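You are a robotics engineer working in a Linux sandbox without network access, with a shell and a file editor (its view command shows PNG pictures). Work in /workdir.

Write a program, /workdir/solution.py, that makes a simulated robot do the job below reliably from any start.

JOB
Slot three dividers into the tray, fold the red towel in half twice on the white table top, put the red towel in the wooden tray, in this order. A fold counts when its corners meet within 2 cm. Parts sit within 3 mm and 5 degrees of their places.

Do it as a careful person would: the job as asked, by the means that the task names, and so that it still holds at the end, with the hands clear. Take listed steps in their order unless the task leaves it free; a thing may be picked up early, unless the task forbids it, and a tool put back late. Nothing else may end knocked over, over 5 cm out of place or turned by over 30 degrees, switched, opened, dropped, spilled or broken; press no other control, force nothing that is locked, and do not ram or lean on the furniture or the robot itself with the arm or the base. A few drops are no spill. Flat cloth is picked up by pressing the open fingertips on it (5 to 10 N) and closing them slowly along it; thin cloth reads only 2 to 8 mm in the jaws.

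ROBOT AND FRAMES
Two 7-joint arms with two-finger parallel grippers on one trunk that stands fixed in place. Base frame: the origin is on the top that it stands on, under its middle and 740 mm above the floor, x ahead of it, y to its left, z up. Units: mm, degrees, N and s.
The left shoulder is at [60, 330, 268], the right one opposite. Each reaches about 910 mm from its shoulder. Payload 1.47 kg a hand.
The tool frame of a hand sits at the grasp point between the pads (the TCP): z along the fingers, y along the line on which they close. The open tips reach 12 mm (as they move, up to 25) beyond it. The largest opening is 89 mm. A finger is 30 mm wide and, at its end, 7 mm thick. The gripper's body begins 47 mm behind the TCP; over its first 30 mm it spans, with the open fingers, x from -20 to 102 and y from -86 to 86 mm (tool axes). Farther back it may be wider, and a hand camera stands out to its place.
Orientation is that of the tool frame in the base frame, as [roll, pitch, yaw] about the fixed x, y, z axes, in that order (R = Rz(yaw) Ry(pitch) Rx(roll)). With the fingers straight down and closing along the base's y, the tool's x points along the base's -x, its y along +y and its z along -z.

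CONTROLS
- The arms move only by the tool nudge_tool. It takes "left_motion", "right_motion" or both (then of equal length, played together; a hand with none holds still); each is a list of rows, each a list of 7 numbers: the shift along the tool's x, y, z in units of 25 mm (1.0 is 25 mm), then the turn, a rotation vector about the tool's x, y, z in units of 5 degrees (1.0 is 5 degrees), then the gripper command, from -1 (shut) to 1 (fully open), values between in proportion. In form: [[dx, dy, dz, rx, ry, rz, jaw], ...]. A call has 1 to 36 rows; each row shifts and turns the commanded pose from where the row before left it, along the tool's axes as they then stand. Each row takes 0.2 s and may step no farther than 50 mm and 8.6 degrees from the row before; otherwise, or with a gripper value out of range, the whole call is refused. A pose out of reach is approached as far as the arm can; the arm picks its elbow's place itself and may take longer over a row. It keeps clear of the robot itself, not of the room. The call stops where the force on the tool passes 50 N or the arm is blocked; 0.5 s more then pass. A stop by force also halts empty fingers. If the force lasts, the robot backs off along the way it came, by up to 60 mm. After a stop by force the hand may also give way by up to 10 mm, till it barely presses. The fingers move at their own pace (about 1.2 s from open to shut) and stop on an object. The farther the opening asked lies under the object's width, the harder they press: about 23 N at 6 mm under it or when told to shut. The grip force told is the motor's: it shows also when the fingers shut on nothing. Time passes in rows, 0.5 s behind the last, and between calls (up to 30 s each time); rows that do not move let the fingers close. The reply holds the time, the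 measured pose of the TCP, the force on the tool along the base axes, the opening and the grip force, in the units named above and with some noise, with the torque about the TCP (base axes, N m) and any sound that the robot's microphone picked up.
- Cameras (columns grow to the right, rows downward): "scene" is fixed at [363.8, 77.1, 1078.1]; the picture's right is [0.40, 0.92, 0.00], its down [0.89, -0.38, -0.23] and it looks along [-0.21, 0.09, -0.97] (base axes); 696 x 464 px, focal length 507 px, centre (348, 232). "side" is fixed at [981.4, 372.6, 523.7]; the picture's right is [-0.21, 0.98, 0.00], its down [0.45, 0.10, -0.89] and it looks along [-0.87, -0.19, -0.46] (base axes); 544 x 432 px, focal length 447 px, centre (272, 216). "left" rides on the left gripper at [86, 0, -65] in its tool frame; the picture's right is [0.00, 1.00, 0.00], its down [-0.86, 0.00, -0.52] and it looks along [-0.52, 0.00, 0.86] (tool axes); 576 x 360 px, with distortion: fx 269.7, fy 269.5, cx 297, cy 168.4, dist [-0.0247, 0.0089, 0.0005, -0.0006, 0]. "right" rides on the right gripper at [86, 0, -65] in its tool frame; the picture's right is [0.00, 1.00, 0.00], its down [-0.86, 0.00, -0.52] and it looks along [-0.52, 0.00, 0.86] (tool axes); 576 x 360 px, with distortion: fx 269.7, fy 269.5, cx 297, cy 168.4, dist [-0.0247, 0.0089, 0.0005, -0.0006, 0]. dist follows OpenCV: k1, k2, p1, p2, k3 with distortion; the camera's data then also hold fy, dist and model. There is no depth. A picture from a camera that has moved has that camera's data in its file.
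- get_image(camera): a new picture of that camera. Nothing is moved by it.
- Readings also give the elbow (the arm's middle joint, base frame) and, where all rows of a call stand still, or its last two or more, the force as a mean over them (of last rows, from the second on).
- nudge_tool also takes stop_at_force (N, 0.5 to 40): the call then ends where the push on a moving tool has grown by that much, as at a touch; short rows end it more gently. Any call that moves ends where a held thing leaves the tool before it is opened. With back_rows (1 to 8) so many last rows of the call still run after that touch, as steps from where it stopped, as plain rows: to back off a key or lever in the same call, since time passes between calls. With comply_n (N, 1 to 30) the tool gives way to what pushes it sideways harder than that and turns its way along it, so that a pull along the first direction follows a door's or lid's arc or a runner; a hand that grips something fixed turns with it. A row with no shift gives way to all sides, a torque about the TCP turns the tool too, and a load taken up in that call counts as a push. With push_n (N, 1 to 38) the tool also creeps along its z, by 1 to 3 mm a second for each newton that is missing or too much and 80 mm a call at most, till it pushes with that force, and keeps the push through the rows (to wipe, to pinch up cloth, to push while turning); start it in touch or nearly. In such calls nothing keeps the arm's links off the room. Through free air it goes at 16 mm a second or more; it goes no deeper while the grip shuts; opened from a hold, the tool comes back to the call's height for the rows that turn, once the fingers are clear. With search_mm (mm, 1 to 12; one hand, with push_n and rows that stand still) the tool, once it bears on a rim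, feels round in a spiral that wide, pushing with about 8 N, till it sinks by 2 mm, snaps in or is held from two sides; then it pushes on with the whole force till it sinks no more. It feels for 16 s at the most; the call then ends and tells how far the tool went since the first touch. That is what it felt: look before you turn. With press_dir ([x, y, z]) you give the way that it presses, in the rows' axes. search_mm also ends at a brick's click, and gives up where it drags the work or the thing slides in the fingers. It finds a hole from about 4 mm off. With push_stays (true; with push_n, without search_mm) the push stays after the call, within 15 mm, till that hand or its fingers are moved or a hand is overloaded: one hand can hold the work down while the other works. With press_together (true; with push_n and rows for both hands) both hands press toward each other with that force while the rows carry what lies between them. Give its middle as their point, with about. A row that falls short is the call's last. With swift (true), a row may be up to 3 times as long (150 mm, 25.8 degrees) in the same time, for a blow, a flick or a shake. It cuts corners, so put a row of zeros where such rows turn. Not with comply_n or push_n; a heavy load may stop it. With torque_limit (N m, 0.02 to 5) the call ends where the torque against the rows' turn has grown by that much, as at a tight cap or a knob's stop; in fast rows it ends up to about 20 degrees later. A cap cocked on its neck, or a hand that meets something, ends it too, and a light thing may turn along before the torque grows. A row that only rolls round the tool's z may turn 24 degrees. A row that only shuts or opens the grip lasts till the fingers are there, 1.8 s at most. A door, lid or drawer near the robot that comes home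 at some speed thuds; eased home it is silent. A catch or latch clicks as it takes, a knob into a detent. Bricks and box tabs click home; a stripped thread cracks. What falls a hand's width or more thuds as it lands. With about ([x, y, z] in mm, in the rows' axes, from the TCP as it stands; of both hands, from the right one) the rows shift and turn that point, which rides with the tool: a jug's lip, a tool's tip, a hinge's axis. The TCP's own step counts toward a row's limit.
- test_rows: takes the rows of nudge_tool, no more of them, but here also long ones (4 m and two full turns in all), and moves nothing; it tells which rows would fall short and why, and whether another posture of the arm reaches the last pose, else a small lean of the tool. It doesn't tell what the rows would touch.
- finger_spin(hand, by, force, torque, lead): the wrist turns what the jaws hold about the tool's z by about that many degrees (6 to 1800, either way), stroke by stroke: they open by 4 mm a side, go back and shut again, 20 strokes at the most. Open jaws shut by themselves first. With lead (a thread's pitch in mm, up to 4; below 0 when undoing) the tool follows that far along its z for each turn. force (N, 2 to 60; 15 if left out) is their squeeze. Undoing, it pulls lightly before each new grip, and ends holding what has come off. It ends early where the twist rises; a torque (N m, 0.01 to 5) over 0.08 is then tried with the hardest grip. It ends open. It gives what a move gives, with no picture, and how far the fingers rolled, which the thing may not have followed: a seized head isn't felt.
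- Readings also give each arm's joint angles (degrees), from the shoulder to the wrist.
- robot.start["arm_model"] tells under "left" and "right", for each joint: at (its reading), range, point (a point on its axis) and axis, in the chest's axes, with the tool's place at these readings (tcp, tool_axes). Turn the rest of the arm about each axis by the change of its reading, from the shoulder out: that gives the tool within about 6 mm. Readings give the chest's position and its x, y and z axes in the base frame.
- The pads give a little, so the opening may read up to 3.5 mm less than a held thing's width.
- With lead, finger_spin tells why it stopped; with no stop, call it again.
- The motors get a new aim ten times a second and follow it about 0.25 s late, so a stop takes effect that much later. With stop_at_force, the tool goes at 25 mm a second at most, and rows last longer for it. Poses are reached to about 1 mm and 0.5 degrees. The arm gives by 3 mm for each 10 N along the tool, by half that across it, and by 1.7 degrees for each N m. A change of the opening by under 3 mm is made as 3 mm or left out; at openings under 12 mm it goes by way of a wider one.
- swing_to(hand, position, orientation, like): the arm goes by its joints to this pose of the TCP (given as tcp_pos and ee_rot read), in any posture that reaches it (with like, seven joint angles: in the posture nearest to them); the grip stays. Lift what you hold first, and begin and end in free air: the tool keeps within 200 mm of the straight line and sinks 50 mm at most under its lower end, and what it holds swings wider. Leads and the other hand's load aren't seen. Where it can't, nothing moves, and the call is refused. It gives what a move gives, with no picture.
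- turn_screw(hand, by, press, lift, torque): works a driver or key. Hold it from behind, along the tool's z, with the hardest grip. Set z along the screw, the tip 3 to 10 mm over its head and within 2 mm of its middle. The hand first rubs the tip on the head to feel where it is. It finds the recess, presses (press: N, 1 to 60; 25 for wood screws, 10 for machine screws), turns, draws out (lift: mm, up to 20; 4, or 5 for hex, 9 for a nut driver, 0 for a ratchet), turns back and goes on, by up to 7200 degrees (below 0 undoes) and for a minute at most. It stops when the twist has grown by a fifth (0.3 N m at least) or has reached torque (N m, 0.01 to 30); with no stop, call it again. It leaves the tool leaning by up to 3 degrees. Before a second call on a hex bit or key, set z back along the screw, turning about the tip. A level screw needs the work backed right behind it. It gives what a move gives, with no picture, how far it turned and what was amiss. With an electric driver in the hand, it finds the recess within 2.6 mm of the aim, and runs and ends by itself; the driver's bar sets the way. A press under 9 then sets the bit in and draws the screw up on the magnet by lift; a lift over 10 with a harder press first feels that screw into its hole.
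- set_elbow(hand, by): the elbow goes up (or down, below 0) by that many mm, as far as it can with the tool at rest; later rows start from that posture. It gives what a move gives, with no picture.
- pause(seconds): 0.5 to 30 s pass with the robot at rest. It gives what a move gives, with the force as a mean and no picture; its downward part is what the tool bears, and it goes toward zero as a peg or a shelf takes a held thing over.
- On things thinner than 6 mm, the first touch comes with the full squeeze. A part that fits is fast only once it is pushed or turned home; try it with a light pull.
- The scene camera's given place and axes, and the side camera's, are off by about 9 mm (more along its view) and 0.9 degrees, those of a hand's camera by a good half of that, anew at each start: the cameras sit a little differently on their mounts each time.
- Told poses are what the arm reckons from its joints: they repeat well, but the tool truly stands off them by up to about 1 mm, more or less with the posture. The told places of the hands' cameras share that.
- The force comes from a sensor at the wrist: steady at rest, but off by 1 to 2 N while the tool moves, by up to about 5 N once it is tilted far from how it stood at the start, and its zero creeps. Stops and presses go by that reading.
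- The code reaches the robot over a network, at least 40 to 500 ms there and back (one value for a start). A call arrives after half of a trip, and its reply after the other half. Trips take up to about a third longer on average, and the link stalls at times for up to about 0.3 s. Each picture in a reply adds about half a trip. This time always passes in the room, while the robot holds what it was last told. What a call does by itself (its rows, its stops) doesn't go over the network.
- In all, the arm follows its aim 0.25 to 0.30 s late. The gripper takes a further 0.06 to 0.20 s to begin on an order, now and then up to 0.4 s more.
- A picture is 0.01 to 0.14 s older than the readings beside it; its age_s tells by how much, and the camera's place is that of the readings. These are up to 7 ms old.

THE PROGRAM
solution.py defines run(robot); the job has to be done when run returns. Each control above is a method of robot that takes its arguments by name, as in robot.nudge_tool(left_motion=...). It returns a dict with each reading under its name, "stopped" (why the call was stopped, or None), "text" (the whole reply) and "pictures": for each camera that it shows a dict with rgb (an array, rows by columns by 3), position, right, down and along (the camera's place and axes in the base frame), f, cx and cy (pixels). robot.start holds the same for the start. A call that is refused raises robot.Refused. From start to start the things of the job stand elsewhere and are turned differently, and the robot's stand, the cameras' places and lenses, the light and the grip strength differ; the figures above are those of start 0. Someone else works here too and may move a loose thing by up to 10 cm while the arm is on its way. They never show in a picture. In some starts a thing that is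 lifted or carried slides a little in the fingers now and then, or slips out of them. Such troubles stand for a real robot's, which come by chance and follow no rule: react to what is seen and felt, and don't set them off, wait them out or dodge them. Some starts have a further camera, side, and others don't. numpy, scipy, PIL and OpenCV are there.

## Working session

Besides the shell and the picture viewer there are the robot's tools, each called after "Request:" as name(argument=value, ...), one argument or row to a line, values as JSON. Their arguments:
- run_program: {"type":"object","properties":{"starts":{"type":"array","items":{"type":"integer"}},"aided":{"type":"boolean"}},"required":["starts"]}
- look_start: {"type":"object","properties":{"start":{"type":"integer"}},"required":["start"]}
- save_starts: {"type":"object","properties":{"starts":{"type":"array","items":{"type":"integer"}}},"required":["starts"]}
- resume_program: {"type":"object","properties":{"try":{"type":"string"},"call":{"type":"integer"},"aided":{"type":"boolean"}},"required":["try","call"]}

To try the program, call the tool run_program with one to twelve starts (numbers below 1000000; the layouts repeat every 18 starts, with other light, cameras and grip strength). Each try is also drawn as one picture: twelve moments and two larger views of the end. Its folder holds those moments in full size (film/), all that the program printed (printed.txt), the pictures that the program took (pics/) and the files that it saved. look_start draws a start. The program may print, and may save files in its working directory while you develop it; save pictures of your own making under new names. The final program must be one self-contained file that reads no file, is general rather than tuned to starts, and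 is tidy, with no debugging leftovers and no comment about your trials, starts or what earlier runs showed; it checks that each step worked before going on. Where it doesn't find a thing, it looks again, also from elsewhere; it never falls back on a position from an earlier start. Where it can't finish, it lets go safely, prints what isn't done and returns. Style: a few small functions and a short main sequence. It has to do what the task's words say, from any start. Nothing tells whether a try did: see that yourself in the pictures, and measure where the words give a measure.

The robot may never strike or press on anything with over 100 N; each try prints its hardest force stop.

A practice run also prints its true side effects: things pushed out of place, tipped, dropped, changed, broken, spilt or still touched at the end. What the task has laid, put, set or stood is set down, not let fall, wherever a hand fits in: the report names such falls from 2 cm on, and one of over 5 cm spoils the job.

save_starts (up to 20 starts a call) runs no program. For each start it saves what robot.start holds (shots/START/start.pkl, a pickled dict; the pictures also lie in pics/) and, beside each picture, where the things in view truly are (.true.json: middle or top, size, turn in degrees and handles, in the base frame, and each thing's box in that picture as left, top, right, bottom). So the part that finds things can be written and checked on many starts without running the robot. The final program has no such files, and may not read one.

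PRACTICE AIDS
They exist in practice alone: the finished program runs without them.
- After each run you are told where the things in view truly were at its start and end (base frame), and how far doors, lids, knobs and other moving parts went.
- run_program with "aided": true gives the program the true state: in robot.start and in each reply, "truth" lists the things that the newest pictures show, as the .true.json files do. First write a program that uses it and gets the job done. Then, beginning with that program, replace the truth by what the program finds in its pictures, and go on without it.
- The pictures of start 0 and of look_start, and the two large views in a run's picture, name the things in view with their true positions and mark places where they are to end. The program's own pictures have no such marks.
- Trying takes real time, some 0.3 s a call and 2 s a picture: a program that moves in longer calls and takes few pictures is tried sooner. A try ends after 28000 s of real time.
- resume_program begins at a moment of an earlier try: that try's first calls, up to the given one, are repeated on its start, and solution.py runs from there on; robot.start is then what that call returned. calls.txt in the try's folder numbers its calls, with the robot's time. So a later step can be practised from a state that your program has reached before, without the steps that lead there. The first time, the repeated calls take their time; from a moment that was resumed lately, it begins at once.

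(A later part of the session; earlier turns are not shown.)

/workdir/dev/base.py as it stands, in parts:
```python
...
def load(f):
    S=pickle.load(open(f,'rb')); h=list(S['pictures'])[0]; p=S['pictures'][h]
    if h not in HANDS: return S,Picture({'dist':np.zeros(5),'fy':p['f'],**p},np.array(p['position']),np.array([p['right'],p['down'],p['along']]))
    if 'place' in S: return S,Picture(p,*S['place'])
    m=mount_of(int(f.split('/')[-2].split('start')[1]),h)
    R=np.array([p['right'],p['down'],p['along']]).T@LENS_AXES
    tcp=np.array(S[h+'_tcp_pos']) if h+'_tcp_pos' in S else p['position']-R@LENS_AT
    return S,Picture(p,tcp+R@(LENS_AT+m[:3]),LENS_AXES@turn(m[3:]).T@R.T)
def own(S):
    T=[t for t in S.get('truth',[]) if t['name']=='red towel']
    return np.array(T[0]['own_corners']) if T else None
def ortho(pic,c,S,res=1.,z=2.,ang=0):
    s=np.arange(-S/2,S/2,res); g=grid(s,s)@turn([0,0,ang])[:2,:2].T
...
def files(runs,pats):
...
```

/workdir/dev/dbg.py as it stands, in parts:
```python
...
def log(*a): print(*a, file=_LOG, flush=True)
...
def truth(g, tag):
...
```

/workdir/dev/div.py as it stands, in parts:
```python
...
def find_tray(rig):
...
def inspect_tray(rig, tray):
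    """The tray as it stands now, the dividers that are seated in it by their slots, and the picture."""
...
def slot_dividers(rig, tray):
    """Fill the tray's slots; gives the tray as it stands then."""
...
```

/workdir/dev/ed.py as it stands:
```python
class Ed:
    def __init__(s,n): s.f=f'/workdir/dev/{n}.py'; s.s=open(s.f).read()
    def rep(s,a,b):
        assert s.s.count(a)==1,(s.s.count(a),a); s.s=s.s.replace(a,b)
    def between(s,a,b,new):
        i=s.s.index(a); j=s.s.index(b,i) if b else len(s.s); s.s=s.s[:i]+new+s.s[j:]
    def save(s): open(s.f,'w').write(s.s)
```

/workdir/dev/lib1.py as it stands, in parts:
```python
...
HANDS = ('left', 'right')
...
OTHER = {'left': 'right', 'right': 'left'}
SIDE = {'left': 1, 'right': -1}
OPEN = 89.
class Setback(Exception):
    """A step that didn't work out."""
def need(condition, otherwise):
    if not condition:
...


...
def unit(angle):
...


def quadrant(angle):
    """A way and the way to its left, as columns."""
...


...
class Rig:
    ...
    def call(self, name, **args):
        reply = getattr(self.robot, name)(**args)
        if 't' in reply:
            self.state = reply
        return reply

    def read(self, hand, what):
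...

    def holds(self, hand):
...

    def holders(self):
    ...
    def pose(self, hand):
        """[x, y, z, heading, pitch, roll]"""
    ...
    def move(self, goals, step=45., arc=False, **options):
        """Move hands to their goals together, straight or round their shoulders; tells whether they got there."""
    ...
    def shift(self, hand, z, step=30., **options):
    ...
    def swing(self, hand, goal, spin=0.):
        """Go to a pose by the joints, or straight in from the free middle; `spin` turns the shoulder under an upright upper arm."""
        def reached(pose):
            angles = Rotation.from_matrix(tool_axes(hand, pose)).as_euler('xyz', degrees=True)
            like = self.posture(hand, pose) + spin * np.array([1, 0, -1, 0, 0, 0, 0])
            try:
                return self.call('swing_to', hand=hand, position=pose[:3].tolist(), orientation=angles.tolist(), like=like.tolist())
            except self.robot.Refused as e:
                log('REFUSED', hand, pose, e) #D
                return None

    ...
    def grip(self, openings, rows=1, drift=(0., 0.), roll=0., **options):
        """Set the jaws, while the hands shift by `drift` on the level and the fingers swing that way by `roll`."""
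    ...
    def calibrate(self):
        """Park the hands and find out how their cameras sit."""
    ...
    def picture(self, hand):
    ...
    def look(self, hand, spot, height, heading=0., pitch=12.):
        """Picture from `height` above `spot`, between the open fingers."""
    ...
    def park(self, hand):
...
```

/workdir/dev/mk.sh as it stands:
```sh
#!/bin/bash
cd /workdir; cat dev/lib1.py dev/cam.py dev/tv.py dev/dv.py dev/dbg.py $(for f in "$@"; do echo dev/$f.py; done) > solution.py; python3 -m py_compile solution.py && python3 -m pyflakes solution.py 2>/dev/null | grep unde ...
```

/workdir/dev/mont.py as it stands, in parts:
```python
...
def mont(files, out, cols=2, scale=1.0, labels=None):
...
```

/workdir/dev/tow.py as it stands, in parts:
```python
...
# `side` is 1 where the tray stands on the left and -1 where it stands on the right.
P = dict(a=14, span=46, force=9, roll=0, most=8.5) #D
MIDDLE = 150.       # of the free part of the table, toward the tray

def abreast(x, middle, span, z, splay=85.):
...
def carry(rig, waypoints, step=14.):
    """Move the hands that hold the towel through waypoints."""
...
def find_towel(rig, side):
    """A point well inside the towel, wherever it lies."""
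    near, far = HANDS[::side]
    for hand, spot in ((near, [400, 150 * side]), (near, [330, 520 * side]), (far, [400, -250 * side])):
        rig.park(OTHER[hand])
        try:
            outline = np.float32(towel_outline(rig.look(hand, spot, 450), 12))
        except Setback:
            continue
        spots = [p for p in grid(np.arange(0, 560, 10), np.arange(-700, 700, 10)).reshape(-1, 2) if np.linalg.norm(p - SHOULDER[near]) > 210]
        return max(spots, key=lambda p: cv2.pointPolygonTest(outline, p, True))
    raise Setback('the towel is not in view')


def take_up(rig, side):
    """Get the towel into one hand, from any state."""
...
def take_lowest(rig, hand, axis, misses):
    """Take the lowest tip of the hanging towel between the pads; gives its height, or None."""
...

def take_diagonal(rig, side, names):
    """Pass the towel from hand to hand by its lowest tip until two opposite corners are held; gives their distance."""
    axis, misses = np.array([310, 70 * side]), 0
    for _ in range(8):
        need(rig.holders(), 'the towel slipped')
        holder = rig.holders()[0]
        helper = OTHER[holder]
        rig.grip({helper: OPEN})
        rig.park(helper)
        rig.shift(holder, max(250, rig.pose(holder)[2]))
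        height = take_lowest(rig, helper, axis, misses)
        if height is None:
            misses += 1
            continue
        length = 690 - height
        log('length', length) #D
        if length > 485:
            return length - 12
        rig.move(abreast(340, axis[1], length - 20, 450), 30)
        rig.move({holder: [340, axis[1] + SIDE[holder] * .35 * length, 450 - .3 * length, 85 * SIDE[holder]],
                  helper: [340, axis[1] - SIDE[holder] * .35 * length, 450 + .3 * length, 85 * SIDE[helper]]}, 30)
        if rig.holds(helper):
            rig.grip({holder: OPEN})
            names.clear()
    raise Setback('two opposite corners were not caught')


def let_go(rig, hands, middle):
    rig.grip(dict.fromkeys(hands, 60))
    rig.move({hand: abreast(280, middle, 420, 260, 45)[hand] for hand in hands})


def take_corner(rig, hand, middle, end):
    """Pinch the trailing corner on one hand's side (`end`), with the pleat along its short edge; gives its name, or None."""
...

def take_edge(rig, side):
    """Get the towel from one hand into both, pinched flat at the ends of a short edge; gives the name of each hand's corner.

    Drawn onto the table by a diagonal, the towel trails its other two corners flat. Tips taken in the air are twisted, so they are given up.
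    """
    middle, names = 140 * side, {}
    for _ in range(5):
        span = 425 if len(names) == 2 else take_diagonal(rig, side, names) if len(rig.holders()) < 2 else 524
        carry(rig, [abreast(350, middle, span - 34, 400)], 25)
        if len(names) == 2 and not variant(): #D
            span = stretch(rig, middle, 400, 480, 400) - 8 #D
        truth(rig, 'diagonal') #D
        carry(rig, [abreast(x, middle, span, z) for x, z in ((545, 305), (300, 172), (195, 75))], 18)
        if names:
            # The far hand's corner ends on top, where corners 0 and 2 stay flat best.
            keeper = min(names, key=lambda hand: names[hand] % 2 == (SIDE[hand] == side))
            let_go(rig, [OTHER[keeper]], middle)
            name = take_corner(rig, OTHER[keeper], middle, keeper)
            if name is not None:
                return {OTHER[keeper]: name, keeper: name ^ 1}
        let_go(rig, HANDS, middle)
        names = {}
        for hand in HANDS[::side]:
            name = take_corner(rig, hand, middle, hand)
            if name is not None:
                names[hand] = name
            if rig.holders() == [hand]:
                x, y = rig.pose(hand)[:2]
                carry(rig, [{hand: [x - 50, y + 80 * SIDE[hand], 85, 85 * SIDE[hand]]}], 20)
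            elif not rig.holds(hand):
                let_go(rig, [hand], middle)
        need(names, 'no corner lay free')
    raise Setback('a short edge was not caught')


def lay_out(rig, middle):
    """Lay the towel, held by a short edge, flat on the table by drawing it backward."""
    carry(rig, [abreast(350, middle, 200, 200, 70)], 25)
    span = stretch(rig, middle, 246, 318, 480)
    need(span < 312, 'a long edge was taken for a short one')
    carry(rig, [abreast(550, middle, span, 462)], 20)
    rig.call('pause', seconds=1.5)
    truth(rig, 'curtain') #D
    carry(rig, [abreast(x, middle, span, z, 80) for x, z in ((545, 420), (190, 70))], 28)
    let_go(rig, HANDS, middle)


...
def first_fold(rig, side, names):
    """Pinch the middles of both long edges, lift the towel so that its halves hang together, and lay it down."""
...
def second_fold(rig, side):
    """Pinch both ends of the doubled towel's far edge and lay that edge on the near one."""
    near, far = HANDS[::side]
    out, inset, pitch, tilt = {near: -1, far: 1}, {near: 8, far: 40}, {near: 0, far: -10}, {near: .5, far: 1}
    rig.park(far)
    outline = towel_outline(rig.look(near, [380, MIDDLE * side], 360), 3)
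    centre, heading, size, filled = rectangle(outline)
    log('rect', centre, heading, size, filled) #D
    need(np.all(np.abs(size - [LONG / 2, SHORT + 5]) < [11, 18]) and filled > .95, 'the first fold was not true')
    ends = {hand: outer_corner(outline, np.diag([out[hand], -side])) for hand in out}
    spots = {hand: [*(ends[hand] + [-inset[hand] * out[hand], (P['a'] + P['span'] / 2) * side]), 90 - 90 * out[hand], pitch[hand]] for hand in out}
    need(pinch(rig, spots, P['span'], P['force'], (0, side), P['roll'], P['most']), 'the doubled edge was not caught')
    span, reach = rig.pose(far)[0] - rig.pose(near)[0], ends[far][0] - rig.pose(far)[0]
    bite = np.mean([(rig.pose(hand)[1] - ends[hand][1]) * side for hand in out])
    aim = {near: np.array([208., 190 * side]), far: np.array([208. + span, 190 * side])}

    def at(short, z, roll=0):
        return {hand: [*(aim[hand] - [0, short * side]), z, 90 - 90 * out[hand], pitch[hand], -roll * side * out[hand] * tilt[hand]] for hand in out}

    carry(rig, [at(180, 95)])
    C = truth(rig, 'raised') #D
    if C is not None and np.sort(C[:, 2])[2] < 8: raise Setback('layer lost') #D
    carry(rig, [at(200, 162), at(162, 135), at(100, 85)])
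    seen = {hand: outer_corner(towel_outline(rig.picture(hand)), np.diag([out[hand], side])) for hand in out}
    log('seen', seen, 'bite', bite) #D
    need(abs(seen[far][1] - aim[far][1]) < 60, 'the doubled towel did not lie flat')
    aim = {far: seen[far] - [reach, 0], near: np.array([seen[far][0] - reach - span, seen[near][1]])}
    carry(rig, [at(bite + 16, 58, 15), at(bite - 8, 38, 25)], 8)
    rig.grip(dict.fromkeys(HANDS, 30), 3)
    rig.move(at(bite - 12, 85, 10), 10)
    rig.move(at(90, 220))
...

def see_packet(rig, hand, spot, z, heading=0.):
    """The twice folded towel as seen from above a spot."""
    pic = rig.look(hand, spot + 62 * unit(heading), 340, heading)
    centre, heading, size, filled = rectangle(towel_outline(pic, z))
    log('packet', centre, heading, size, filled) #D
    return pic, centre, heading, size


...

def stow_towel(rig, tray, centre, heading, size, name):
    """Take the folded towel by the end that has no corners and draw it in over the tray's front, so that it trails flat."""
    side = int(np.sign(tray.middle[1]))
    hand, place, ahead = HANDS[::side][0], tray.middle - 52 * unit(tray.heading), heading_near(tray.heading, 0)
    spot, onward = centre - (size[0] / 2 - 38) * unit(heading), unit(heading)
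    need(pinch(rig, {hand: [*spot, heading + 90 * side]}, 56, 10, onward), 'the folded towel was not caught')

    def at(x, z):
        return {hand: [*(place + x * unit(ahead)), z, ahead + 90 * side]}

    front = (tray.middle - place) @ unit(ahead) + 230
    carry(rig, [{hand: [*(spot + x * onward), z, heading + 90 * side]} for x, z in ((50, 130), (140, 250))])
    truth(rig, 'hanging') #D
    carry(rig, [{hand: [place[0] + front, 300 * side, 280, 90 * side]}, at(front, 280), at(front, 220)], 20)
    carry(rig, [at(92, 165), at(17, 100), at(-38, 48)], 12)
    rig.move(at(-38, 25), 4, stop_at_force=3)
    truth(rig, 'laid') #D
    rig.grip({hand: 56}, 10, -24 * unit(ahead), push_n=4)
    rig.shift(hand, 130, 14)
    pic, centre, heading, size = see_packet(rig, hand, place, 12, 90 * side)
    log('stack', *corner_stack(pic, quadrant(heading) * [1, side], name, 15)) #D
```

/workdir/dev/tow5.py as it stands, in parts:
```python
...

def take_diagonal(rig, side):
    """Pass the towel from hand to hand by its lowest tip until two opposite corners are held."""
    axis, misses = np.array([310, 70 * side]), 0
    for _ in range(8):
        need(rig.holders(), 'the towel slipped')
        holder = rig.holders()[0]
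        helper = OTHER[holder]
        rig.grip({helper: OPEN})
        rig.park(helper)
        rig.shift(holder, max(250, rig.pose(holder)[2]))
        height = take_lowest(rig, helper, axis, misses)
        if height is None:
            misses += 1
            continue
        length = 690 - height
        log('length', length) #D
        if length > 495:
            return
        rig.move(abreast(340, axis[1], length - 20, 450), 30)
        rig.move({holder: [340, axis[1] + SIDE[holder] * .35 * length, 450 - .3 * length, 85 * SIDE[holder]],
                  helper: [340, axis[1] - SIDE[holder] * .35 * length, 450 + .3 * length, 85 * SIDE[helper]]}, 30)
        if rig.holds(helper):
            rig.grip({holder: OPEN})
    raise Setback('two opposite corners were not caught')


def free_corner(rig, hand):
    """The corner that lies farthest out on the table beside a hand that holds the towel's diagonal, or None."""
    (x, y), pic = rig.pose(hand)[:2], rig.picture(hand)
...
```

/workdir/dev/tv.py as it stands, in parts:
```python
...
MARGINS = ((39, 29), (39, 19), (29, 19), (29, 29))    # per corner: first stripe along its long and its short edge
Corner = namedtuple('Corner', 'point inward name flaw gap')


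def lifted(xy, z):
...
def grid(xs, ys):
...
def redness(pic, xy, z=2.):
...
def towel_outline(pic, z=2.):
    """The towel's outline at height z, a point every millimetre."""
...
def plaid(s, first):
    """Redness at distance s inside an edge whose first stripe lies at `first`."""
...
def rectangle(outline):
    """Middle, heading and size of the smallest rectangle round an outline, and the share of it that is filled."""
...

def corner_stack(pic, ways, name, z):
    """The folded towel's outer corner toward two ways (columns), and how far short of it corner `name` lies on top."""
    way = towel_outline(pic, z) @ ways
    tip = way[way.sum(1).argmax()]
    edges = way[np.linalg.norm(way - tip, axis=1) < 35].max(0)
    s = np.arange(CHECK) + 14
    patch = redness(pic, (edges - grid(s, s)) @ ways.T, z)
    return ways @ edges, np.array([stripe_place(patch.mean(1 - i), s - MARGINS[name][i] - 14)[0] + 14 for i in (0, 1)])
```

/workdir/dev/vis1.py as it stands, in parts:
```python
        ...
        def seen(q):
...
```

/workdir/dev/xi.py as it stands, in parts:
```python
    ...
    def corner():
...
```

View /workdir/view/a.png

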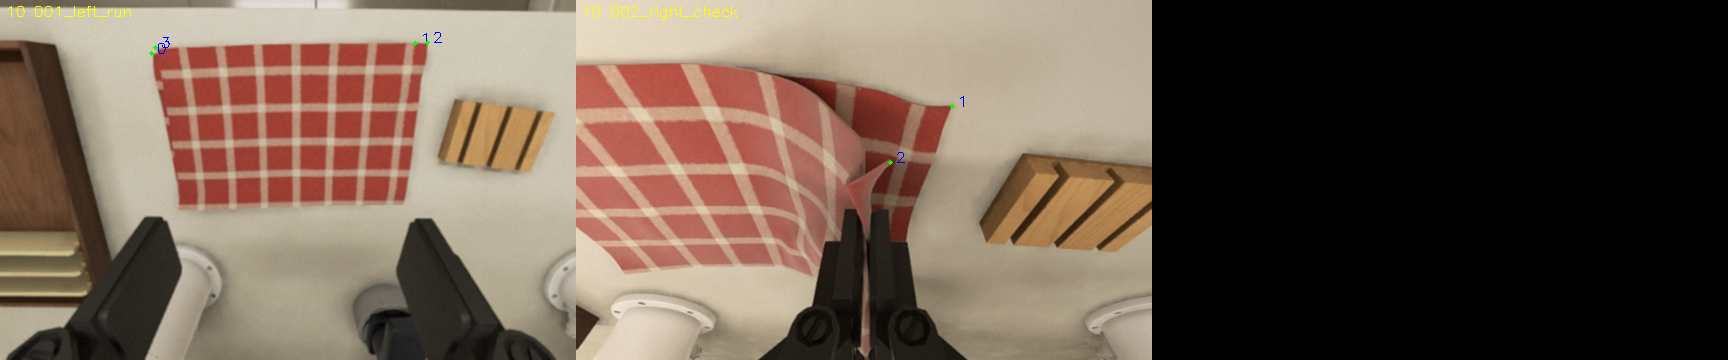

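```bash
cd /workdir/dev; cat > t22.py <<'E'
exec(open('/workdir/dev/base.py').read())
rows=[]
for f in files('0[5-9]*,1*','left,right'):
    try: S,pic=load(f)
    except Exception as e: continue
    C=own(S)
    if C is None or C[:,2].max()>45: continue
    sp=np.linalg.norm(C[:,None]-C,axis=2).max()
    h=list(S['pictures'])[0]
    if sp<70 and pic.position[2]>220 and S[h+'_gripper_width']>80:
        rows.append(f); print(f.split('/')[-2],f.split('/')[-1][5:-4],int(pic.position[2]),'spread',int(sp),C.astype(int).tolist())
pickle.dump(rows,open('packs.pkl','wb'))
E
python t22.py
```

```text
050_start8 009_left_run 244 spread 50 [[416, 178, 2], [368, 192, 1], [418, 186, 1], [414, 179, 1]]
051_start8 009_left_run 245 spread 41 [[445, 205, 2], [419, 200, 2], [417, 175, 2], [435, 195, 1]]
052_start8 006_left_run 246 spread 12 [[418, 186, 1], [421, 198, 1], [425, 195, 6], [414, 193, 5]]
059_start8 005_left_squareup 247 spread 40 [[410, 148, 1], [410, 166, 1], [403, 188, 1], [408, 154, 4]]
059_start8 006_left_squareup 246 spread 40 [[407, 172, 1], [403, 194, 1], [395, 211, 1], [405, 178, 4]]
059_start8 007_left_squareup 246 spread 40 [[405, 193, 1], [399, 216, 1], [389, 230, 1], [402, 198, 3]]
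059_start8 010_left_squareup 247 spread 37 [[396, 189, 1], [392, 213, 1], [378, 222, 1], [393, 195, 5]]
059_start8 011_left_squareup 247 spread 38 [[396, 204, 1], [391, 228, 1], [376, 237, 1], [393, 210, 4]]
059_start8 012_left_squareup 246 spread 39 [[396, 207, 1], [390, 232, 1], [375, 240, 1], [393, 212, 4]]
059_start8 015_left_squareup 246 spread 38 [[386, 207, 1], [377, 229, 1], [364, 238, 1], [384, 212, 6]]
059_start8 016_left_squareup 247 spread 38 [[392, 230, 1], [383, 254, 1], [368, 260, 1], [389, 235, 5]]
059_start8 017_left_squareup 246 spread 39 [[392, 240, 1], [382, 264, 1], [367, 270, 1], [389, 245, 4]]
059_start8 021_left_stowtowel 306 spread 36 [[384, 242, 1], [373, 265, 1], [359, 269, 1], [381, 246, 5]]
066_start8 013_left_run 306 spread 52 [[413, 44, 11], [430, 29, 12], [420, 10, 1], [412, 62, 4]]
069_start8 012_left_run 306 spread 43 [[411, 194, 18], [430, 189, 1], [427, 200, 1], [409, 167, 23]]
070_start8 012_left_stow 306 spread 31 [[409, 185, 14], [410, 189, 1], [409, 195, 1], [410, 171, 21]]
070_start8 022_left_stow 285 spread 67 [[182, 498, 21], [181, 494, 9], [176, 452, 7], [190, 515, 27]]
071_start8 014_left_stow 305 spread 23 [[407, 199, 8], [409, 194, 1], [405, 202, 1], [408, 194, 23]]
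071_start8 024_left_stow 286 spread 23 [[174, 479, 15], [174, 476, 9], [174, 479, 32], [175, 484, 27]]
074_start8 011_left_stow 306 spread 31 [[425, 215, 11], [429, 208, 1], [425, 217, 1], [429, 195, 23]]
074_start8 016_left_stow 286 spread 53 [[183, 475, 19], [171, 478, 8], [172, 470, 7], [182, 518, 29]]
076_start8 007_left_secondfold 256 spread 52 [[419, 203, 18], [425, 195, 1], [422, 207, 1], [418, 159, 21]]
078_start8 006_left_stow 306 spread 38 [[420, 203, 11], [427, 193, 1], [424, 204, 1], [422, 172, 22]]
078_start8 011_left_stow 286 spread 46 [[175, 492, 17], [173, 497, 7], [179, 480, 8], [173, 522, 27]]
079_start8 007_left_secondfold 256 spread 28 [[403, 213, 18], [411, 204, 1], [409, 212, 1], [400, 187, 10]]
084_start12 039_right_seepacket 341 spread 15 [[405, -186, 12], [407, -187, 1], [411, -197, 7], [411, -194, 14]]
084_start12 040_right_seepacket 342 spread 13 [[404, -198, 8], [408, -187, 1], [411, -197, 7], [412, -196, 8]]
084_start12 041_right_seepacket 341 spread 16 [[402, -215, 6], [409, -201, 1], [412, -210, 6], [412, -210, 8]]
084_start12 042_right_seepacket 341 spread 16 [[402, -215, 6], [409, -201, 1], [412, -210, 6], [412, -210, 8]]
084_start12 046_right_seepacket 339 spread 21 [[202, -642, 16], [207, -627, 8], [201, -647, 13], [200, -646, 16]]
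085_start8 001_left_seepacket 346 spread 52 [[419, 203, 18], [425, 195, 1], [422, 207, 1], [418, 159, 21]]
085_start8 002_left_seepacket 346 spread 34 [[420, 221, 12], [427, 212, 1], [423, 223, 1], [419, 197, 24]]
086_start8 001_left_seepacket 346 spread 52 [[419, 203, 18], [425, 195, 1], [422, 207, 1], [418, 159, 21]]
086_start8 002_left_seepacket 346 spread 34 [[420, 221, 12], [426, 213, 1], [423, 223, 1], [419, 197, 24]]
087_start8 001_left_seepacket 346 spread 52 [[419, 203, 18], [425, 195, 1], [422, 207, 1], [418, 159, 21]]
088_start8 001_left_seepacket 346 spread 52 [[419, 203, 18], [425, 195, 1], [422, 207, 1], [418, 159, 21]]
089_start8 001_left_seepacket 346 spread 52 [[419, 203, 18], [425, 195, 1], [422, 207, 1], [418, 159, 21]]
090_start8 001_left_seepacket 346 spread 52 [[419, 203, 18], [425, 195, 1], [422, 207, 1], [418, 159, 21]]
090_start8 004_left_seepacket 346 spread 47 [[378, 632, 19], [379, 630, 9], [379, 634, 7], [375, 593, 30]]
091_start8 001_left_seepacket 346 spread 52 [[419, 203, 18], [425, 195, 1], [422, 207, 1], [418, 159, 21]]
091_start8 004_left_seepacket 346 spread 43 [[381, 633, 18], [383, 629, 7], [385, 626, 7], [378, 593, 30]]
092_start8 001_left_seepacket 346 spread 52 [[419, 203, 18], [425, 195, 1], [422, 207, 1], [418, 159, 21]]
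092_start8 004_left_seepacket 347 spread 44 [[370, 641, 20], [377, 637, 9], [378, 642, 7], [369, 605, 30]]
096_start10 006_left_seepacket 335 spread 34 [[408, 218, 1], [403, 198, 22], [417, 225, 6], [416, 209, 2]]
099_start10 008_left_seepacket 335 spread 51 [[412, 206, 1], [407, 159, 21], [408, 207, 16], [418, 197, 3]]
```

```bash
cd /workdir/dev; cat > t23.py <<'E'
exec(open('/workdir/dev/base.py').read())
def top_corner(pic, ways, name, z):
    way = towel_outline(pic, z) @ ways
    tip = way[way.sum(1).argmax()]
    edges = way[np.linalg.norm(way - tip, axis=1) < 35].max(0)
    s, wide = np.arange(3, 76., 1.5), np.arange(-6, 100., 1.5)
    pattern, found = np.float32(np.outer(*[plaid(s, first) for first in MARGINS[name]])), []
    for angle in range(-10, 11, 2):
        patch = np.nan_to_num(redness(pic, (edges - grid(wide, wide) @ quadrant(angle).T) @ ways.T, z))
        patch = np.float32(np.clip(patch / np.percentile(patch, 70), 0, 1))
        error, _, at, _ = cv2.minMaxLoc(cv2.matchTemplate(patch, pattern, cv2.TM_SQDIFF))
        n=len(s); D=patch[at[1]:at[1]+n,at[0]:at[0]+n]-pattern
        found.append((np.sqrt(error / pattern.size), quadrant(angle) @ (1.5 * np.array(at[::-1]) + wide[0] - s[0]), angle, np.sqrt((D[:28,:28]**2).mean()),patch,D))
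    return ways @ edges, min(found, key=lambda f: f[0])
ims=[];labs=[];seen=set()
for f in pickle.load(open('packs.pkl','rb')):
    r=int(f.split('/')[-2][:3])
    if r<69: continue
    S,pic=load(f); C=own(S); key=C.astype(int).tobytes()
    if key in seen: continue
    seen.add(key)
    side=-1 if 'start12' in f else 1; name=0 if r==84 else 1 if r>94 else 3
    z=C[:,2].min()+7
    c,h,size,fill=rectangle(towel_outline(pic,z))
    if C[:,0].mean()<250 and side==1: continue
    ways=quadrant(h)*[1,side]
    e,(err,short,ang,loc,patch,D)=top_corner(pic,ways,name,z+2)
    sp=np.linalg.norm(C[:,None]-C,axis=2).max()
    print(f.split('/')[-2],f.split('/')[-1][5:8],'spread',int(sp),size,round(fill,3),'err %.3f loc %.3f'%(err,loc),short,ang,'true short',(e-C[name,:2])@ways,'z',C[name,2])
    ims.append(ortho(pic,e-ways@[40,40],130,.5,z)); labs.append(f.split('/')[-2][:3]+' %d %.2f %.2f'%(sp,err,loc))
mont(ims,'/workdir/view/a.png',6,1,labs)
E
python t23.py
```

```text
069_start8 012 spread 43 [211.3 162.6] 0.984 err 0.097 loc 0.139 [16.6 13.8] 6 true short [17.2 31. ] z 23.0
070_start8 012 spread 31 [205.4 157.5] 0.984 err 0.067 loc 0.082 [ 0.  13.5] 0 true short [ 0.6 20.5] z 21.0
071_start8 014 spread 23 [205.8 157.6] 0.976 err 0.082 loc 0.107 [0. 0.] 0 true short [0.4 7.3] z 23.0
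074_start8 011 spread 31 [206.9 157. ] 0.981 err 0.084 loc 0.114 [-1.2  9. ] -2 true short [ 2. 20.] z 23.0
076_start8 007 spread 52 [204.5 160.5] 0.974 err 0.238 loc 0.353 [-0.8 21. ] -2 true short [ 3.7 45. ] z 21.0
078_start8 006 spread 38 [202.4 160.5] 0.98 err 0.111 loc 0.133 [-0.8 21. ] -2 true short [ 1.7 30.1] z 22.0
079_start8 007 spread 28 [206.3 159.2] 0.975 err 0.160 loc 0.190 [ 8.8 24.7] 4 true short [ 7.4 26. ] z 10.0
084_start12 039 spread 15 [209.3 158.3] 0.979 err 0.171 loc 0.142 [4.3 6.2] 2 true short [5.  7.1] z 12.0
084_start12 040 spread 13 [209.8 156.1] 0.987 err 0.155 loc 0.154 [ 6.1 -2.8] 2 true short [ 7.2 -2.1] z 8.0
084_start12 041 spread 16 [209.5 156. ] 0.985 err 0.162 loc 0.172 [ 6.  -1.3] 2 true short [ 8.3 -3.9] z 6.0
084_start12 046 spread 21 [204.6 164.3] 0.918 err 0.086 loc 0.064 [3.2 5.9] -2 true short [1.6 4.4] z 16.0
085_start8 002 spread 34 [204.4 155.1] 0.985 err 0.095 loc 0.120 [1.5 6. ] 0 true short [ 5.4 22.6] z 24.0
086_start8 002 spread 34 [204.6 155.1] 0.985 err 0.096 loc 0.121 [3. 6.] 0 true short [ 5.4 23.6] z 24.0
090_start8 004 spread 47 [181.  165.7] 0.967 err 0.190 loc 0.283 [-2.2 22.6] -2 true short [ 2.  40.9] z 30.0
091_start8 004 spread 43 [198.1 166.8] 0.964 err 0.147 loc 0.225 [-0.7 24. ] -2 true short [ 2.9 41. ] z 30.0
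092_start8 004 spread 44 [183.2 164.6] 0.949 err 0.131 loc 0.199 [ 4.5 19.5] 0 true short [ 7.2 36.7] z 30.0
096_start10 006 spread 34 [206.1 160.1] 0.958 err 0.347 loc 0.382 [-5.3 21.2] -2 true short [12.3 24.7] z 22.0
099_start10 008 spread 51 [208.9 160.7] 0.975 err 0.311 loc 0.407 [10.6 20.3] 4 true short [ 6.2 45.6] z 21.0
```

View /workdir/view/a.png

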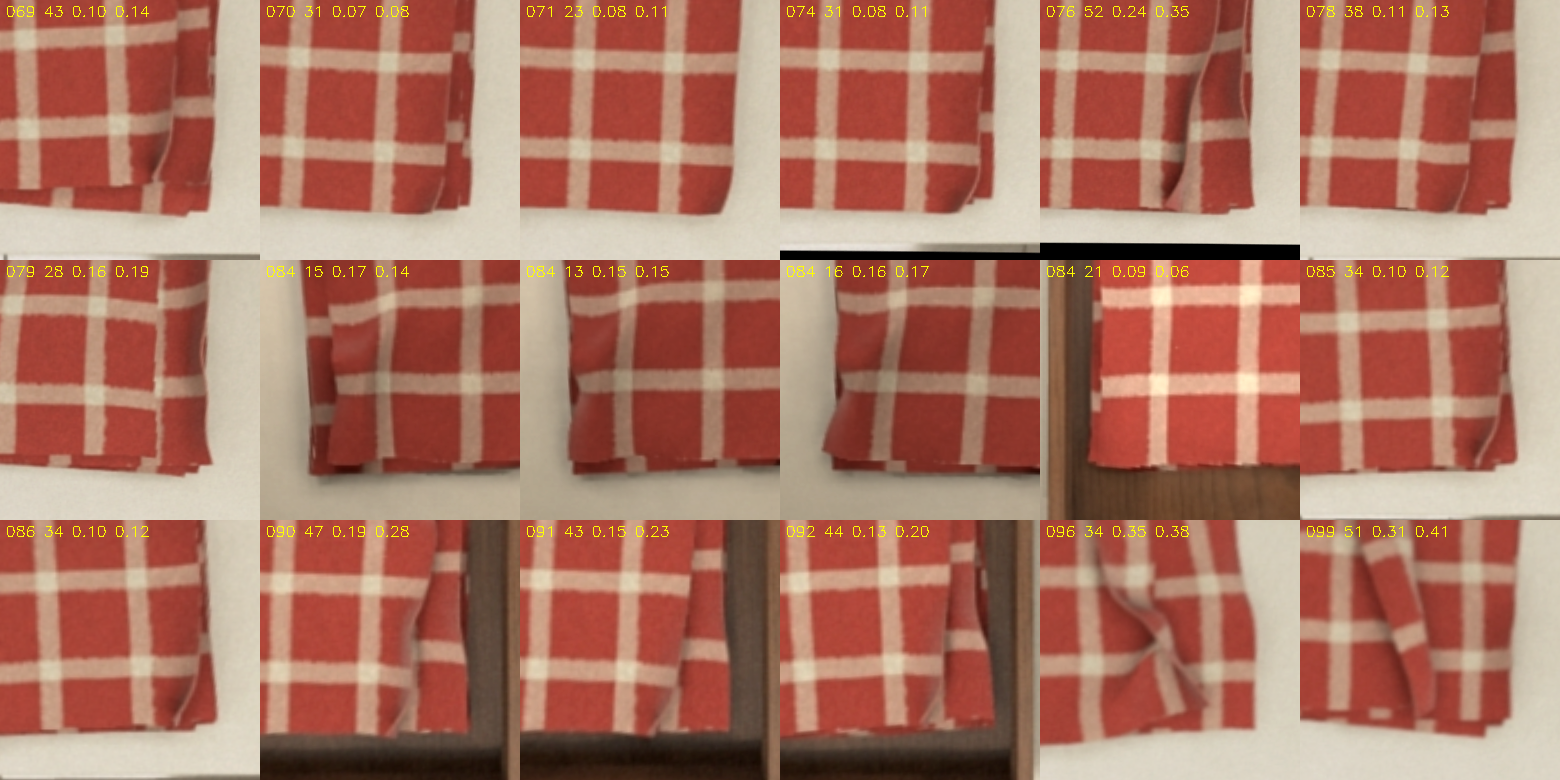

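```bash
cd /workdir/dev; cp tow.py tow6.py; cp tv.py tv6.py; cat > e1.py <<'E'
from ed import Ed
e=Ed('tv')
e.between('def corner_stack(',None,'''def corner_stack(pic, ways, name, z):
    """The folded towel's outer corner toward two ways (columns), how far short of it corner `name` lies on top, and its flaw there."""
    way = towel_outline(pic, z) @ ways
    tip = way[way.sum(1).argmax()]
    edges = way[np.linalg.norm(way - tip, axis=1) < 35].max(0)
    s, wide = np.arange(3, 76., 1.5), np.arange(-6, 100., 1.5)
    pattern, found = np.float32(np.outer(*[plaid(s, first) for first in MARGINS[name]])), []
    for angle in range(-10, 11, 2):
        patch = np.nan_to_num(redness(pic, (edges - grid(wide, wide) @ quadrant(angle).T) @ ways.T, z))
        patch = np.float32(np.clip(patch / max(.4, np.percentile(patch, 70)), 0, 1))
        error, _, at, _ = cv2.minMaxLoc(cv2.matchTemplate(patch, pattern, cv2.TM_SQDIFF))
        found.append((quadrant(angle) @ (1.5 * np.array(at[::-1]) + wide[0] - s[0]), np.sqrt(max(error, 0) / pattern.size) / .2))
    return ways @ edges, *min(found, key=lambda match: match[1])
''')
e.save()
e=Ed('lib1')
e.rep('''        reply = getattr(self.robot, name)(**args)
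''','''        try:
            reply = getattr(self.robot, name)(**args)
        except self.robot.Refused as refusal:
            raise Setback(f'the robot refused a move: {refusal}')
''')
e.rep('''            except self.robot.Refused as e:
                log('REFUSED', hand, pose, e) #D
''','''            except Setback:
                log('REFUSED', hand, pose) #D
''')
e.save()
e=Ed('tow')
e.rep("P = dict(a=14, span=46, force=9, roll=0, most=8.5) #D\n","")
e.between('def take_diagonal(','def let_go(','''def take_diagonal(rig, side):
    """Pass the towel from hand to hand by its lowest tip until two opposite corners are held; gives their distance and the passes."""
    axis, misses, passes = np.array([310, 70 * side]), 0, 0
    for _ in range(8):
        need(rig.holders(), 'the towel slipped')
        holder = rig.holders()[0]
        helper = OTHER[holder]
        rig.grip({helper: OPEN})
        rig.park(helper)
        rig.shift(holder, max(250, rig.pose(holder)[2]))
        height = take_lowest(rig, helper, axis, misses)
        if height is None:
            misses += 1
            continue
        length = 690 - height
        log('length', length) #D
        if length > 485:
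            return length - 12, passes
        rig.move(abreast(340, axis[1], length - 20, 450), 30)
        rig.move({holder: [340, axis[1] + SIDE[holder] * .35 * length, 450 - .3 * length, 85 * SIDE[holder]],
                  helper: [340, axis[1] - SIDE[holder] * .35 * length, 450 + .3 * length, 85 * SIDE[helper]]}, 30)
        if rig.holds(helper):
            rig.grip({holder: OPEN})
            passes += 1
    raise Setback('two opposite corners were not caught')


''')
e.between('def take_edge(','def lay_out(','''def take_edge(rig, side):
    """Get the towel into both hands, pinched flat at the ends of a short edge; gives the name of each hand's corner.

    Drawn onto the table by a diagonal, the towel trails its other two corners flat. Tips taken in the air are twisted, so they
    are given up. The near hand keeps an odd corner: the even ones stick out a little and stay flat, as the second fold needs it.
    """
    (near, far), middle, kept = HANDS[::side], 140 * side, None
    for _ in range(7):
        take_up(rig, side)
        span, passes = take_diagonal(rig, side)
        carry(rig, [abreast(350, middle, span - 34, 400)], 25)
        truth(rig, 'diagonal') #D
        carry(rig, [abreast(x, middle, span, z) for x, z in ((545, 305), (300, 172), (195, 75))], 18)
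        if kept in (1, 3) and not passes:
            let_go(rig, [far], middle)
            name = take_corner(rig, far, middle, near)
            if name is not None:
                return {near: name ^ 1, far: name}
        let_go(rig, HANDS, middle)
        kept = take_corner(rig, near, middle, near)
        if kept is None:
            let_go(rig, [near], middle)
            take_corner(rig, far, middle, far)
    raise Setback('a short edge was not caught')


''')
e.rep('''(P['a'] + P['span'] / 2) * side]''','''18 * side]''')
e.rep('''P['span'], P['force'], (0, side), P['roll'], P['most'])''','''44, 7, (0, side), 3.5, 7.5)''')
e.rep('''    C = truth(rig, 'raised') #D
    if C is not None and np.sort(C[:, 2])[2] < 8: raise Setback('layer lost') #D
''','''    behind = (rig.pose(far)[:2] - towel_outline(rig.picture(far)))
    log('behind', (behind[np.abs(behind[:, 0]) < 50, 1] * side).max(initial=0)) #D
    need((behind[np.abs(behind[:, 0]) < 50, 1] * side).max(initial=0) < 35, 'the lower layer was left behind')
''')
e.between('def see_packet(','def stow_towel(','''def see_packet(rig, side, spot, z, name, heading=0.):
    """The twice folded towel, with corner `name` on top, as seen from above a spot."""
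    pic = rig.look(HANDS[::side][0], spot + 62 * unit(heading), 340, heading)
    centre, heading, size, filled = rectangle(towel_outline(pic, z))
    packet = Packet(centre, heading, size, filled, *corner_stack(pic, quadrant(heading) * [1, side], name, z + 3))
    log('packet', *packet) #D
    return packet


def smooth_corner(rig, side, name):
    """Stroke the edge that the fingers have turned back flat again; gives the packet as it lies then."""
    hand, packet = HANDS[::side][0], see_packet(rig, side, np.array([320, 125 * side]), 6, name)
    for inside, behind, tip in ((55, 64, 9), (12, 45, 7.5)):
        ways = quadrant(packet.heading) * [1, side]
        rig.jaw[hand] = 0
        rig.swing(hand, [*(packet.corner - ways @ [inside, behind]), 100, packet.heading])
        rig.grip({hand: 0})
        for across, z, step in ((-behind, 25.5 + tip, 16), (40, 25.5 + tip, 8), (40, 80, 20)):
            rig.move({hand: [*(packet.corner + ways @ [-inside, across]), z, packet.heading]}, step)
        packet = see_packet(rig, side, packet.centre, 6, name)
        if packet.short[1] < 8 and packet.flaw < 1:
            break
    return packet


def is_neat(packet, slack):
    """Whether a packet is a quarter of the towel with its corners together; a `slack` over 1 eases the limits."""
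    misfit = np.abs(packet.size - [207, 159]) / [14, 10]
    return max(*misfit, (1 - packet.filled) / .05, np.linalg.norm(packet.short) / 12, packet.flaw) < slack


def fold_towel(rig, side):
    """Fold the towel twice on the table; gives the packet and the name of the corner that lies on top."""
    names = take_edge(rig, side)
    log('names', names, _C[0]) #D
    lay_out(rig, MIDDLE * side)
    first_fold(rig, side, names)
    second_fold(rig, side)
    top = names[HANDS[::side][1]]
    return smooth_corner(rig, side, top), top


''')
e.rep("def stow_towel(rig, tray, centre, heading, size, name):","def stow_towel(rig, tray, packet, name):")
e.rep("    spot, onward = centre - (size[0] / 2 - 38) * unit(heading), unit(heading)\n","    heading, onward = packet.heading, unit(packet.heading)\n    spot = packet.centre - (packet.size[0] / 2 - 38) * onward\n")
e.between("    pic, centre, heading, size = see_packet(rig, hand, place, 12",None,"    return see_packet(rig, side, place, 12, name, 90 * side)\n")
e.save()
e=Ed('tv')
e.rep("Corner = namedtuple('Corner', 'point inward name flaw gap')\n","Corner = namedtuple('Corner', 'point inward name flaw gap')\nPacket = namedtuple('Packet', 'centre heading size filled corner short flaw')\n")
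e.save()
E
python e1.py; cat > x25.py <<'E'
@guarded
def run(robot):
    rig = Rig(robot); rig.truth = robot.start.get('truth', [])
    rig.calibrate()
    tray = slot_dividers(rig, find_tray(rig)); log('DIVIDERS', rig.state['t'], _C[0])
    side = int(np.sign(tray.middle[1]))
    for attempt in range(1):
        log('ATTEMPT', attempt, rig.state['t'], _C[0])
        try:
            packet = fold_towel(rig, side); log('FOLDED', is_neat(packet[0], 1), _C[0])
            tray = inspect_tray(rig, tray)[0]
            log('STOWED', is_neat(stow_towel(rig, tray, *packet), 1))
            break
        except Setback as e:
            log('SETBACK', e); truth(rig, 'setback')
E
./mk.sh div tow x25; cat dv.py | head -120
```

```text
# ---------------------------------------------------------------- seeing the tray and the dividers
TRAY, DIVIDER = box(374, 215, 40), np.r_[box(198, 6, 40), box(190, 6, 48)]
SLOTS = (147.5, 112.5, 77.5)                          # from the tray's middle
Tray = namedtuple('Tray', 'middle heading')           # the heading leads toward the slots
Divider = namedtuple('Divider', 'middle axes share')  # axes: length, thickness and height, as of a tool that holds its faces
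Hold = namedtuple('Hold', 'hand offset pitch by_edges')


def best_patch(pic, image, z, spot, reach, sizes, pull=0.):
    """Contrast, middle, heading and width of the level rectangle that stands out most; `pull` favours one through `spot`."""
    s = np.arange(-reach, reach + 1, 2.)
    plan = np.float32(np.nan_to_num(pick(image, pic.project(lifted(spot + grid(s, s), z))), nan=.3))
    found = []
    for heading in range(-90, 90, 2):
        turned = cv2.warpAffine(plan, cv2.getRotationMatrix2D((reach / 2, reach / 2), -heading, 1), plan.shape)
        for size in sizes:
            cells = np.int32(size)[::-1] // 4 * 2 + 1
            inner, outer = (cv2.boxFilter(turned, -1, n, normalize=False) for n in (cells, cells + 10))
            contrast = inner / cells.prod() - (outer - inner) / ((cells + 10).prod() - cells.prod())
            i, j = np.unravel_index(np.argmax(contrast - pull * np.abs(s)), plan.shape)
            found.append((contrast[i, j] - pull * abs(s[j]), contrast[i, j], spot + quadrant(heading) @ s[[i, j]], heading, size[1]))
    return max(found, key=lambda patch: patch[0])[1:]


def see_tray(pic, known=None):
    """The tray in a picture, or None. Its slots lie at the end with the pale ribs, or at the same end as known."""
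    spot = known.middle if known else pic.hit([[297, 168]], 40)[0, :2]
    contrast, middle, heading, _ = best_patch(pic, pic.brown, 40, spot, 380 if known else 520, [(376, 216)])
    log('tray', contrast, middle, heading) #D
    if contrast < .4:
        return None
    outline = along(outline_of(pic, TRAY, np.r_[middle, 20], turn([0, 0, heading])), 3)

    def model(q):
        return pic.project(np.r_[q[:2], 20] + outline @ turn([0, 0, q[2]]).T)

    q, _ = fit_edges([(-cv2.blur(pic.brown, (3, 3)), model)], np.r_[middle, heading], (14, 5), .05, .1)
    q, share = fit_edges([(pic.gray, model)], q, (3, 1.5), .05, 4)
    log('rim', np.round(q, 2).tolist(), share) #D
    if known:
        return Tray(q[:2], heading_near(q[2], known.heading))
    ribs = grid(np.arange(66, 160, 2), [-95, -92, 92, 95])
    lights = [pick(pic.colour[0], pic.project(lifted(q[:2] + ribs @ quadrant(q[2] + end).T, 38))) for end in (0, 180)]
    ripples = [np.nan_to_num(np.diff(light, axis=0)).std() for light in lights]
    log('ribs', ripples) #D
    return Tray(q[:2], q[2] + 180 * np.argmax(ripples))


def fit_divider(pics, middle, axes, reaches, prior, shine=0.):
    """Refine a divider's place on its outline; `prior` holds back its shift, its turn and how much thicker it may look.

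    `shine` lets brightness count beside colour, for a dark background.
    """
    def model(pic):
        outline = along(outline_of(pic, DIVIDER, middle, axes), 3, 5)
        return lambda q: pic.project(middle + (q[:3] + outline * [1, 1 + q[6] / 6, 1] @ turn(q[3:6]).T) @ axes.T)

    images = [-np.minimum(pic.pale, 1 if not shine else .7) - shine * pic.gray / np.percentile(pic.gray, 90) for pic in pics]
    for reach in reaches:
        q, share = fit_edges(list(zip(images, map(model, pics))), np.zeros(7), [reach], np.array(prior), .08)
        middle, axes = middle + axes @ q[:3], axes @ turn(q[3:6])
    return Divider(middle, axes, share)


def in_slot(tray, slot):
    """A divider as it sits in a slot, its length pointing away from the robot."""
    heading = heading_near(tray.heading + 90, 90 * np.sign(tray.middle[1]))
    return Divider(np.r_[tray.middle + slot * unit(tray.heading), 30], attitude(heading), 1.)


def is_seated(pic, place):
    """Whether a divider's top edge shows all along a slot, and no farther."""
    x = np.arange(-106, 107.)
    top = pick(pic.pale, pic.project(place.middle + lifted(grid(x, np.arange(-3, 4)), -24) @ place.axes.T)).max(1) > .2
    log('seated', top[np.abs(x) < 92].mean(), x[top].min(initial=0), x[top].max(initial=0)) #D
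    return top[np.abs(x) < 92].mean() > .9 and top[np.abs(x) > 101].sum() < 3


def spot_divider(pic, spot, reach, seated, pull=0.):
    """Rough middle, heading and width of a divider that isn't one of the seated ones, or None."""
    image = np.clip(pic.pale / .6, 0, 1)
    for middle, axes, _ in seated:
        cv2.fillConvexPoly(image, cv2.convexHull(np.int32(pic.project(middle + box(204, 12, 52) @ axes.T))), 0)
    contrast, *patch = best_patch(pic, image, 30, spot, reach, ((214, 7), (214, 20), (200, 34), (182, 44)), pull)
    log('spot', contrast, *patch) #D
    return patch if contrast > .35 else None


def held_divider(pic, tcp, axes, hold):
    """The divider in the fingers, from its edges and the front end that the hand's own camera sees."""
    x, axes = np.arange(10, 88, .5), axes @ turn([0, -hold.pitch, 0])
    middle, bottom = (20, 23) if hold.by_edges else (25, 49)
    strip = pick(pic.pale, pic.project(tcp + lifted(grid(x, [-1, 0, 1]), bottom) @ axes.T)).mean(1)
    end = x[np.argmax(np.cumsum(np.clip(np.nan_to_num(strip), 0, .6) - .25))]
    return fit_divider([pic], tcp + axes @ [end - 99, 0, middle], axes @ turn([90 * hold.by_edges, 0, 0]), (8, 4, 2), [.02, .1, .1, 1, .1, .1, 30], 2)
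```

Request:
run_program(
  starts=[17],
  aided=true,
)

```text
start 17: the program ran to its end; ended at 1387 s after 738 calls; force stops 0; side effects: none; picture: runs/104_start17/film.png
truly, at the start (base frame, mm): tray divider middle [301.0, -268.0, 30.0], turned 165.0 degrees; tray divider middle [312.0, -229.0, 30.0], turned 165.0 degrees; tray divider middle [322.0, -191.0, 30.0], turned 165.0 degrees; red towel middle [182.0, 146.0, 20.0], its own corners [[288.0, 191.0, 1.0], [175.0, 245.0, 1.0], [37.0, 114.0, 1.0], [213.0, 84.0, 42.0]], 26% lying open; white table top top [100.0, 200.0, 0.0], turned 90.0 degrees; wooden tray top [274.0, 550.0, 6.0], turned 90.0 degrees; wooden tray middle [222.0, 550.0, 20.0], turned 90.0 degrees; slotted block middle [312.0, -229.0, 11.0], turned 165.0 degrees
truly, at the end (base frame, mm): tray divider middle [103.0, 553.0, 30.0], turned -90.0 degrees; tray divider middle [68.0, 553.0, 30.0], turned -90.0 degrees; tray divider middle [139.0, 553.0, 30.0], turned -91.0 degrees; red towel middle [309.0, 160.0, 0.0], its own corners [[190.0, 0.0, 8.0], [105.0, 219.0, 38.0], [460.0, 158.0, -35.0], [456.0, 67.0, -94.0]], 55% lying open; white table top top [100.0, 200.0, 0.0], turned 90.0 degrees; wooden tray top [269.0, 552.0, 6.0], turned 90.0 degrees; slotted block middle [312.0, -228.0, 11.0], turned 165.0 degrees
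```

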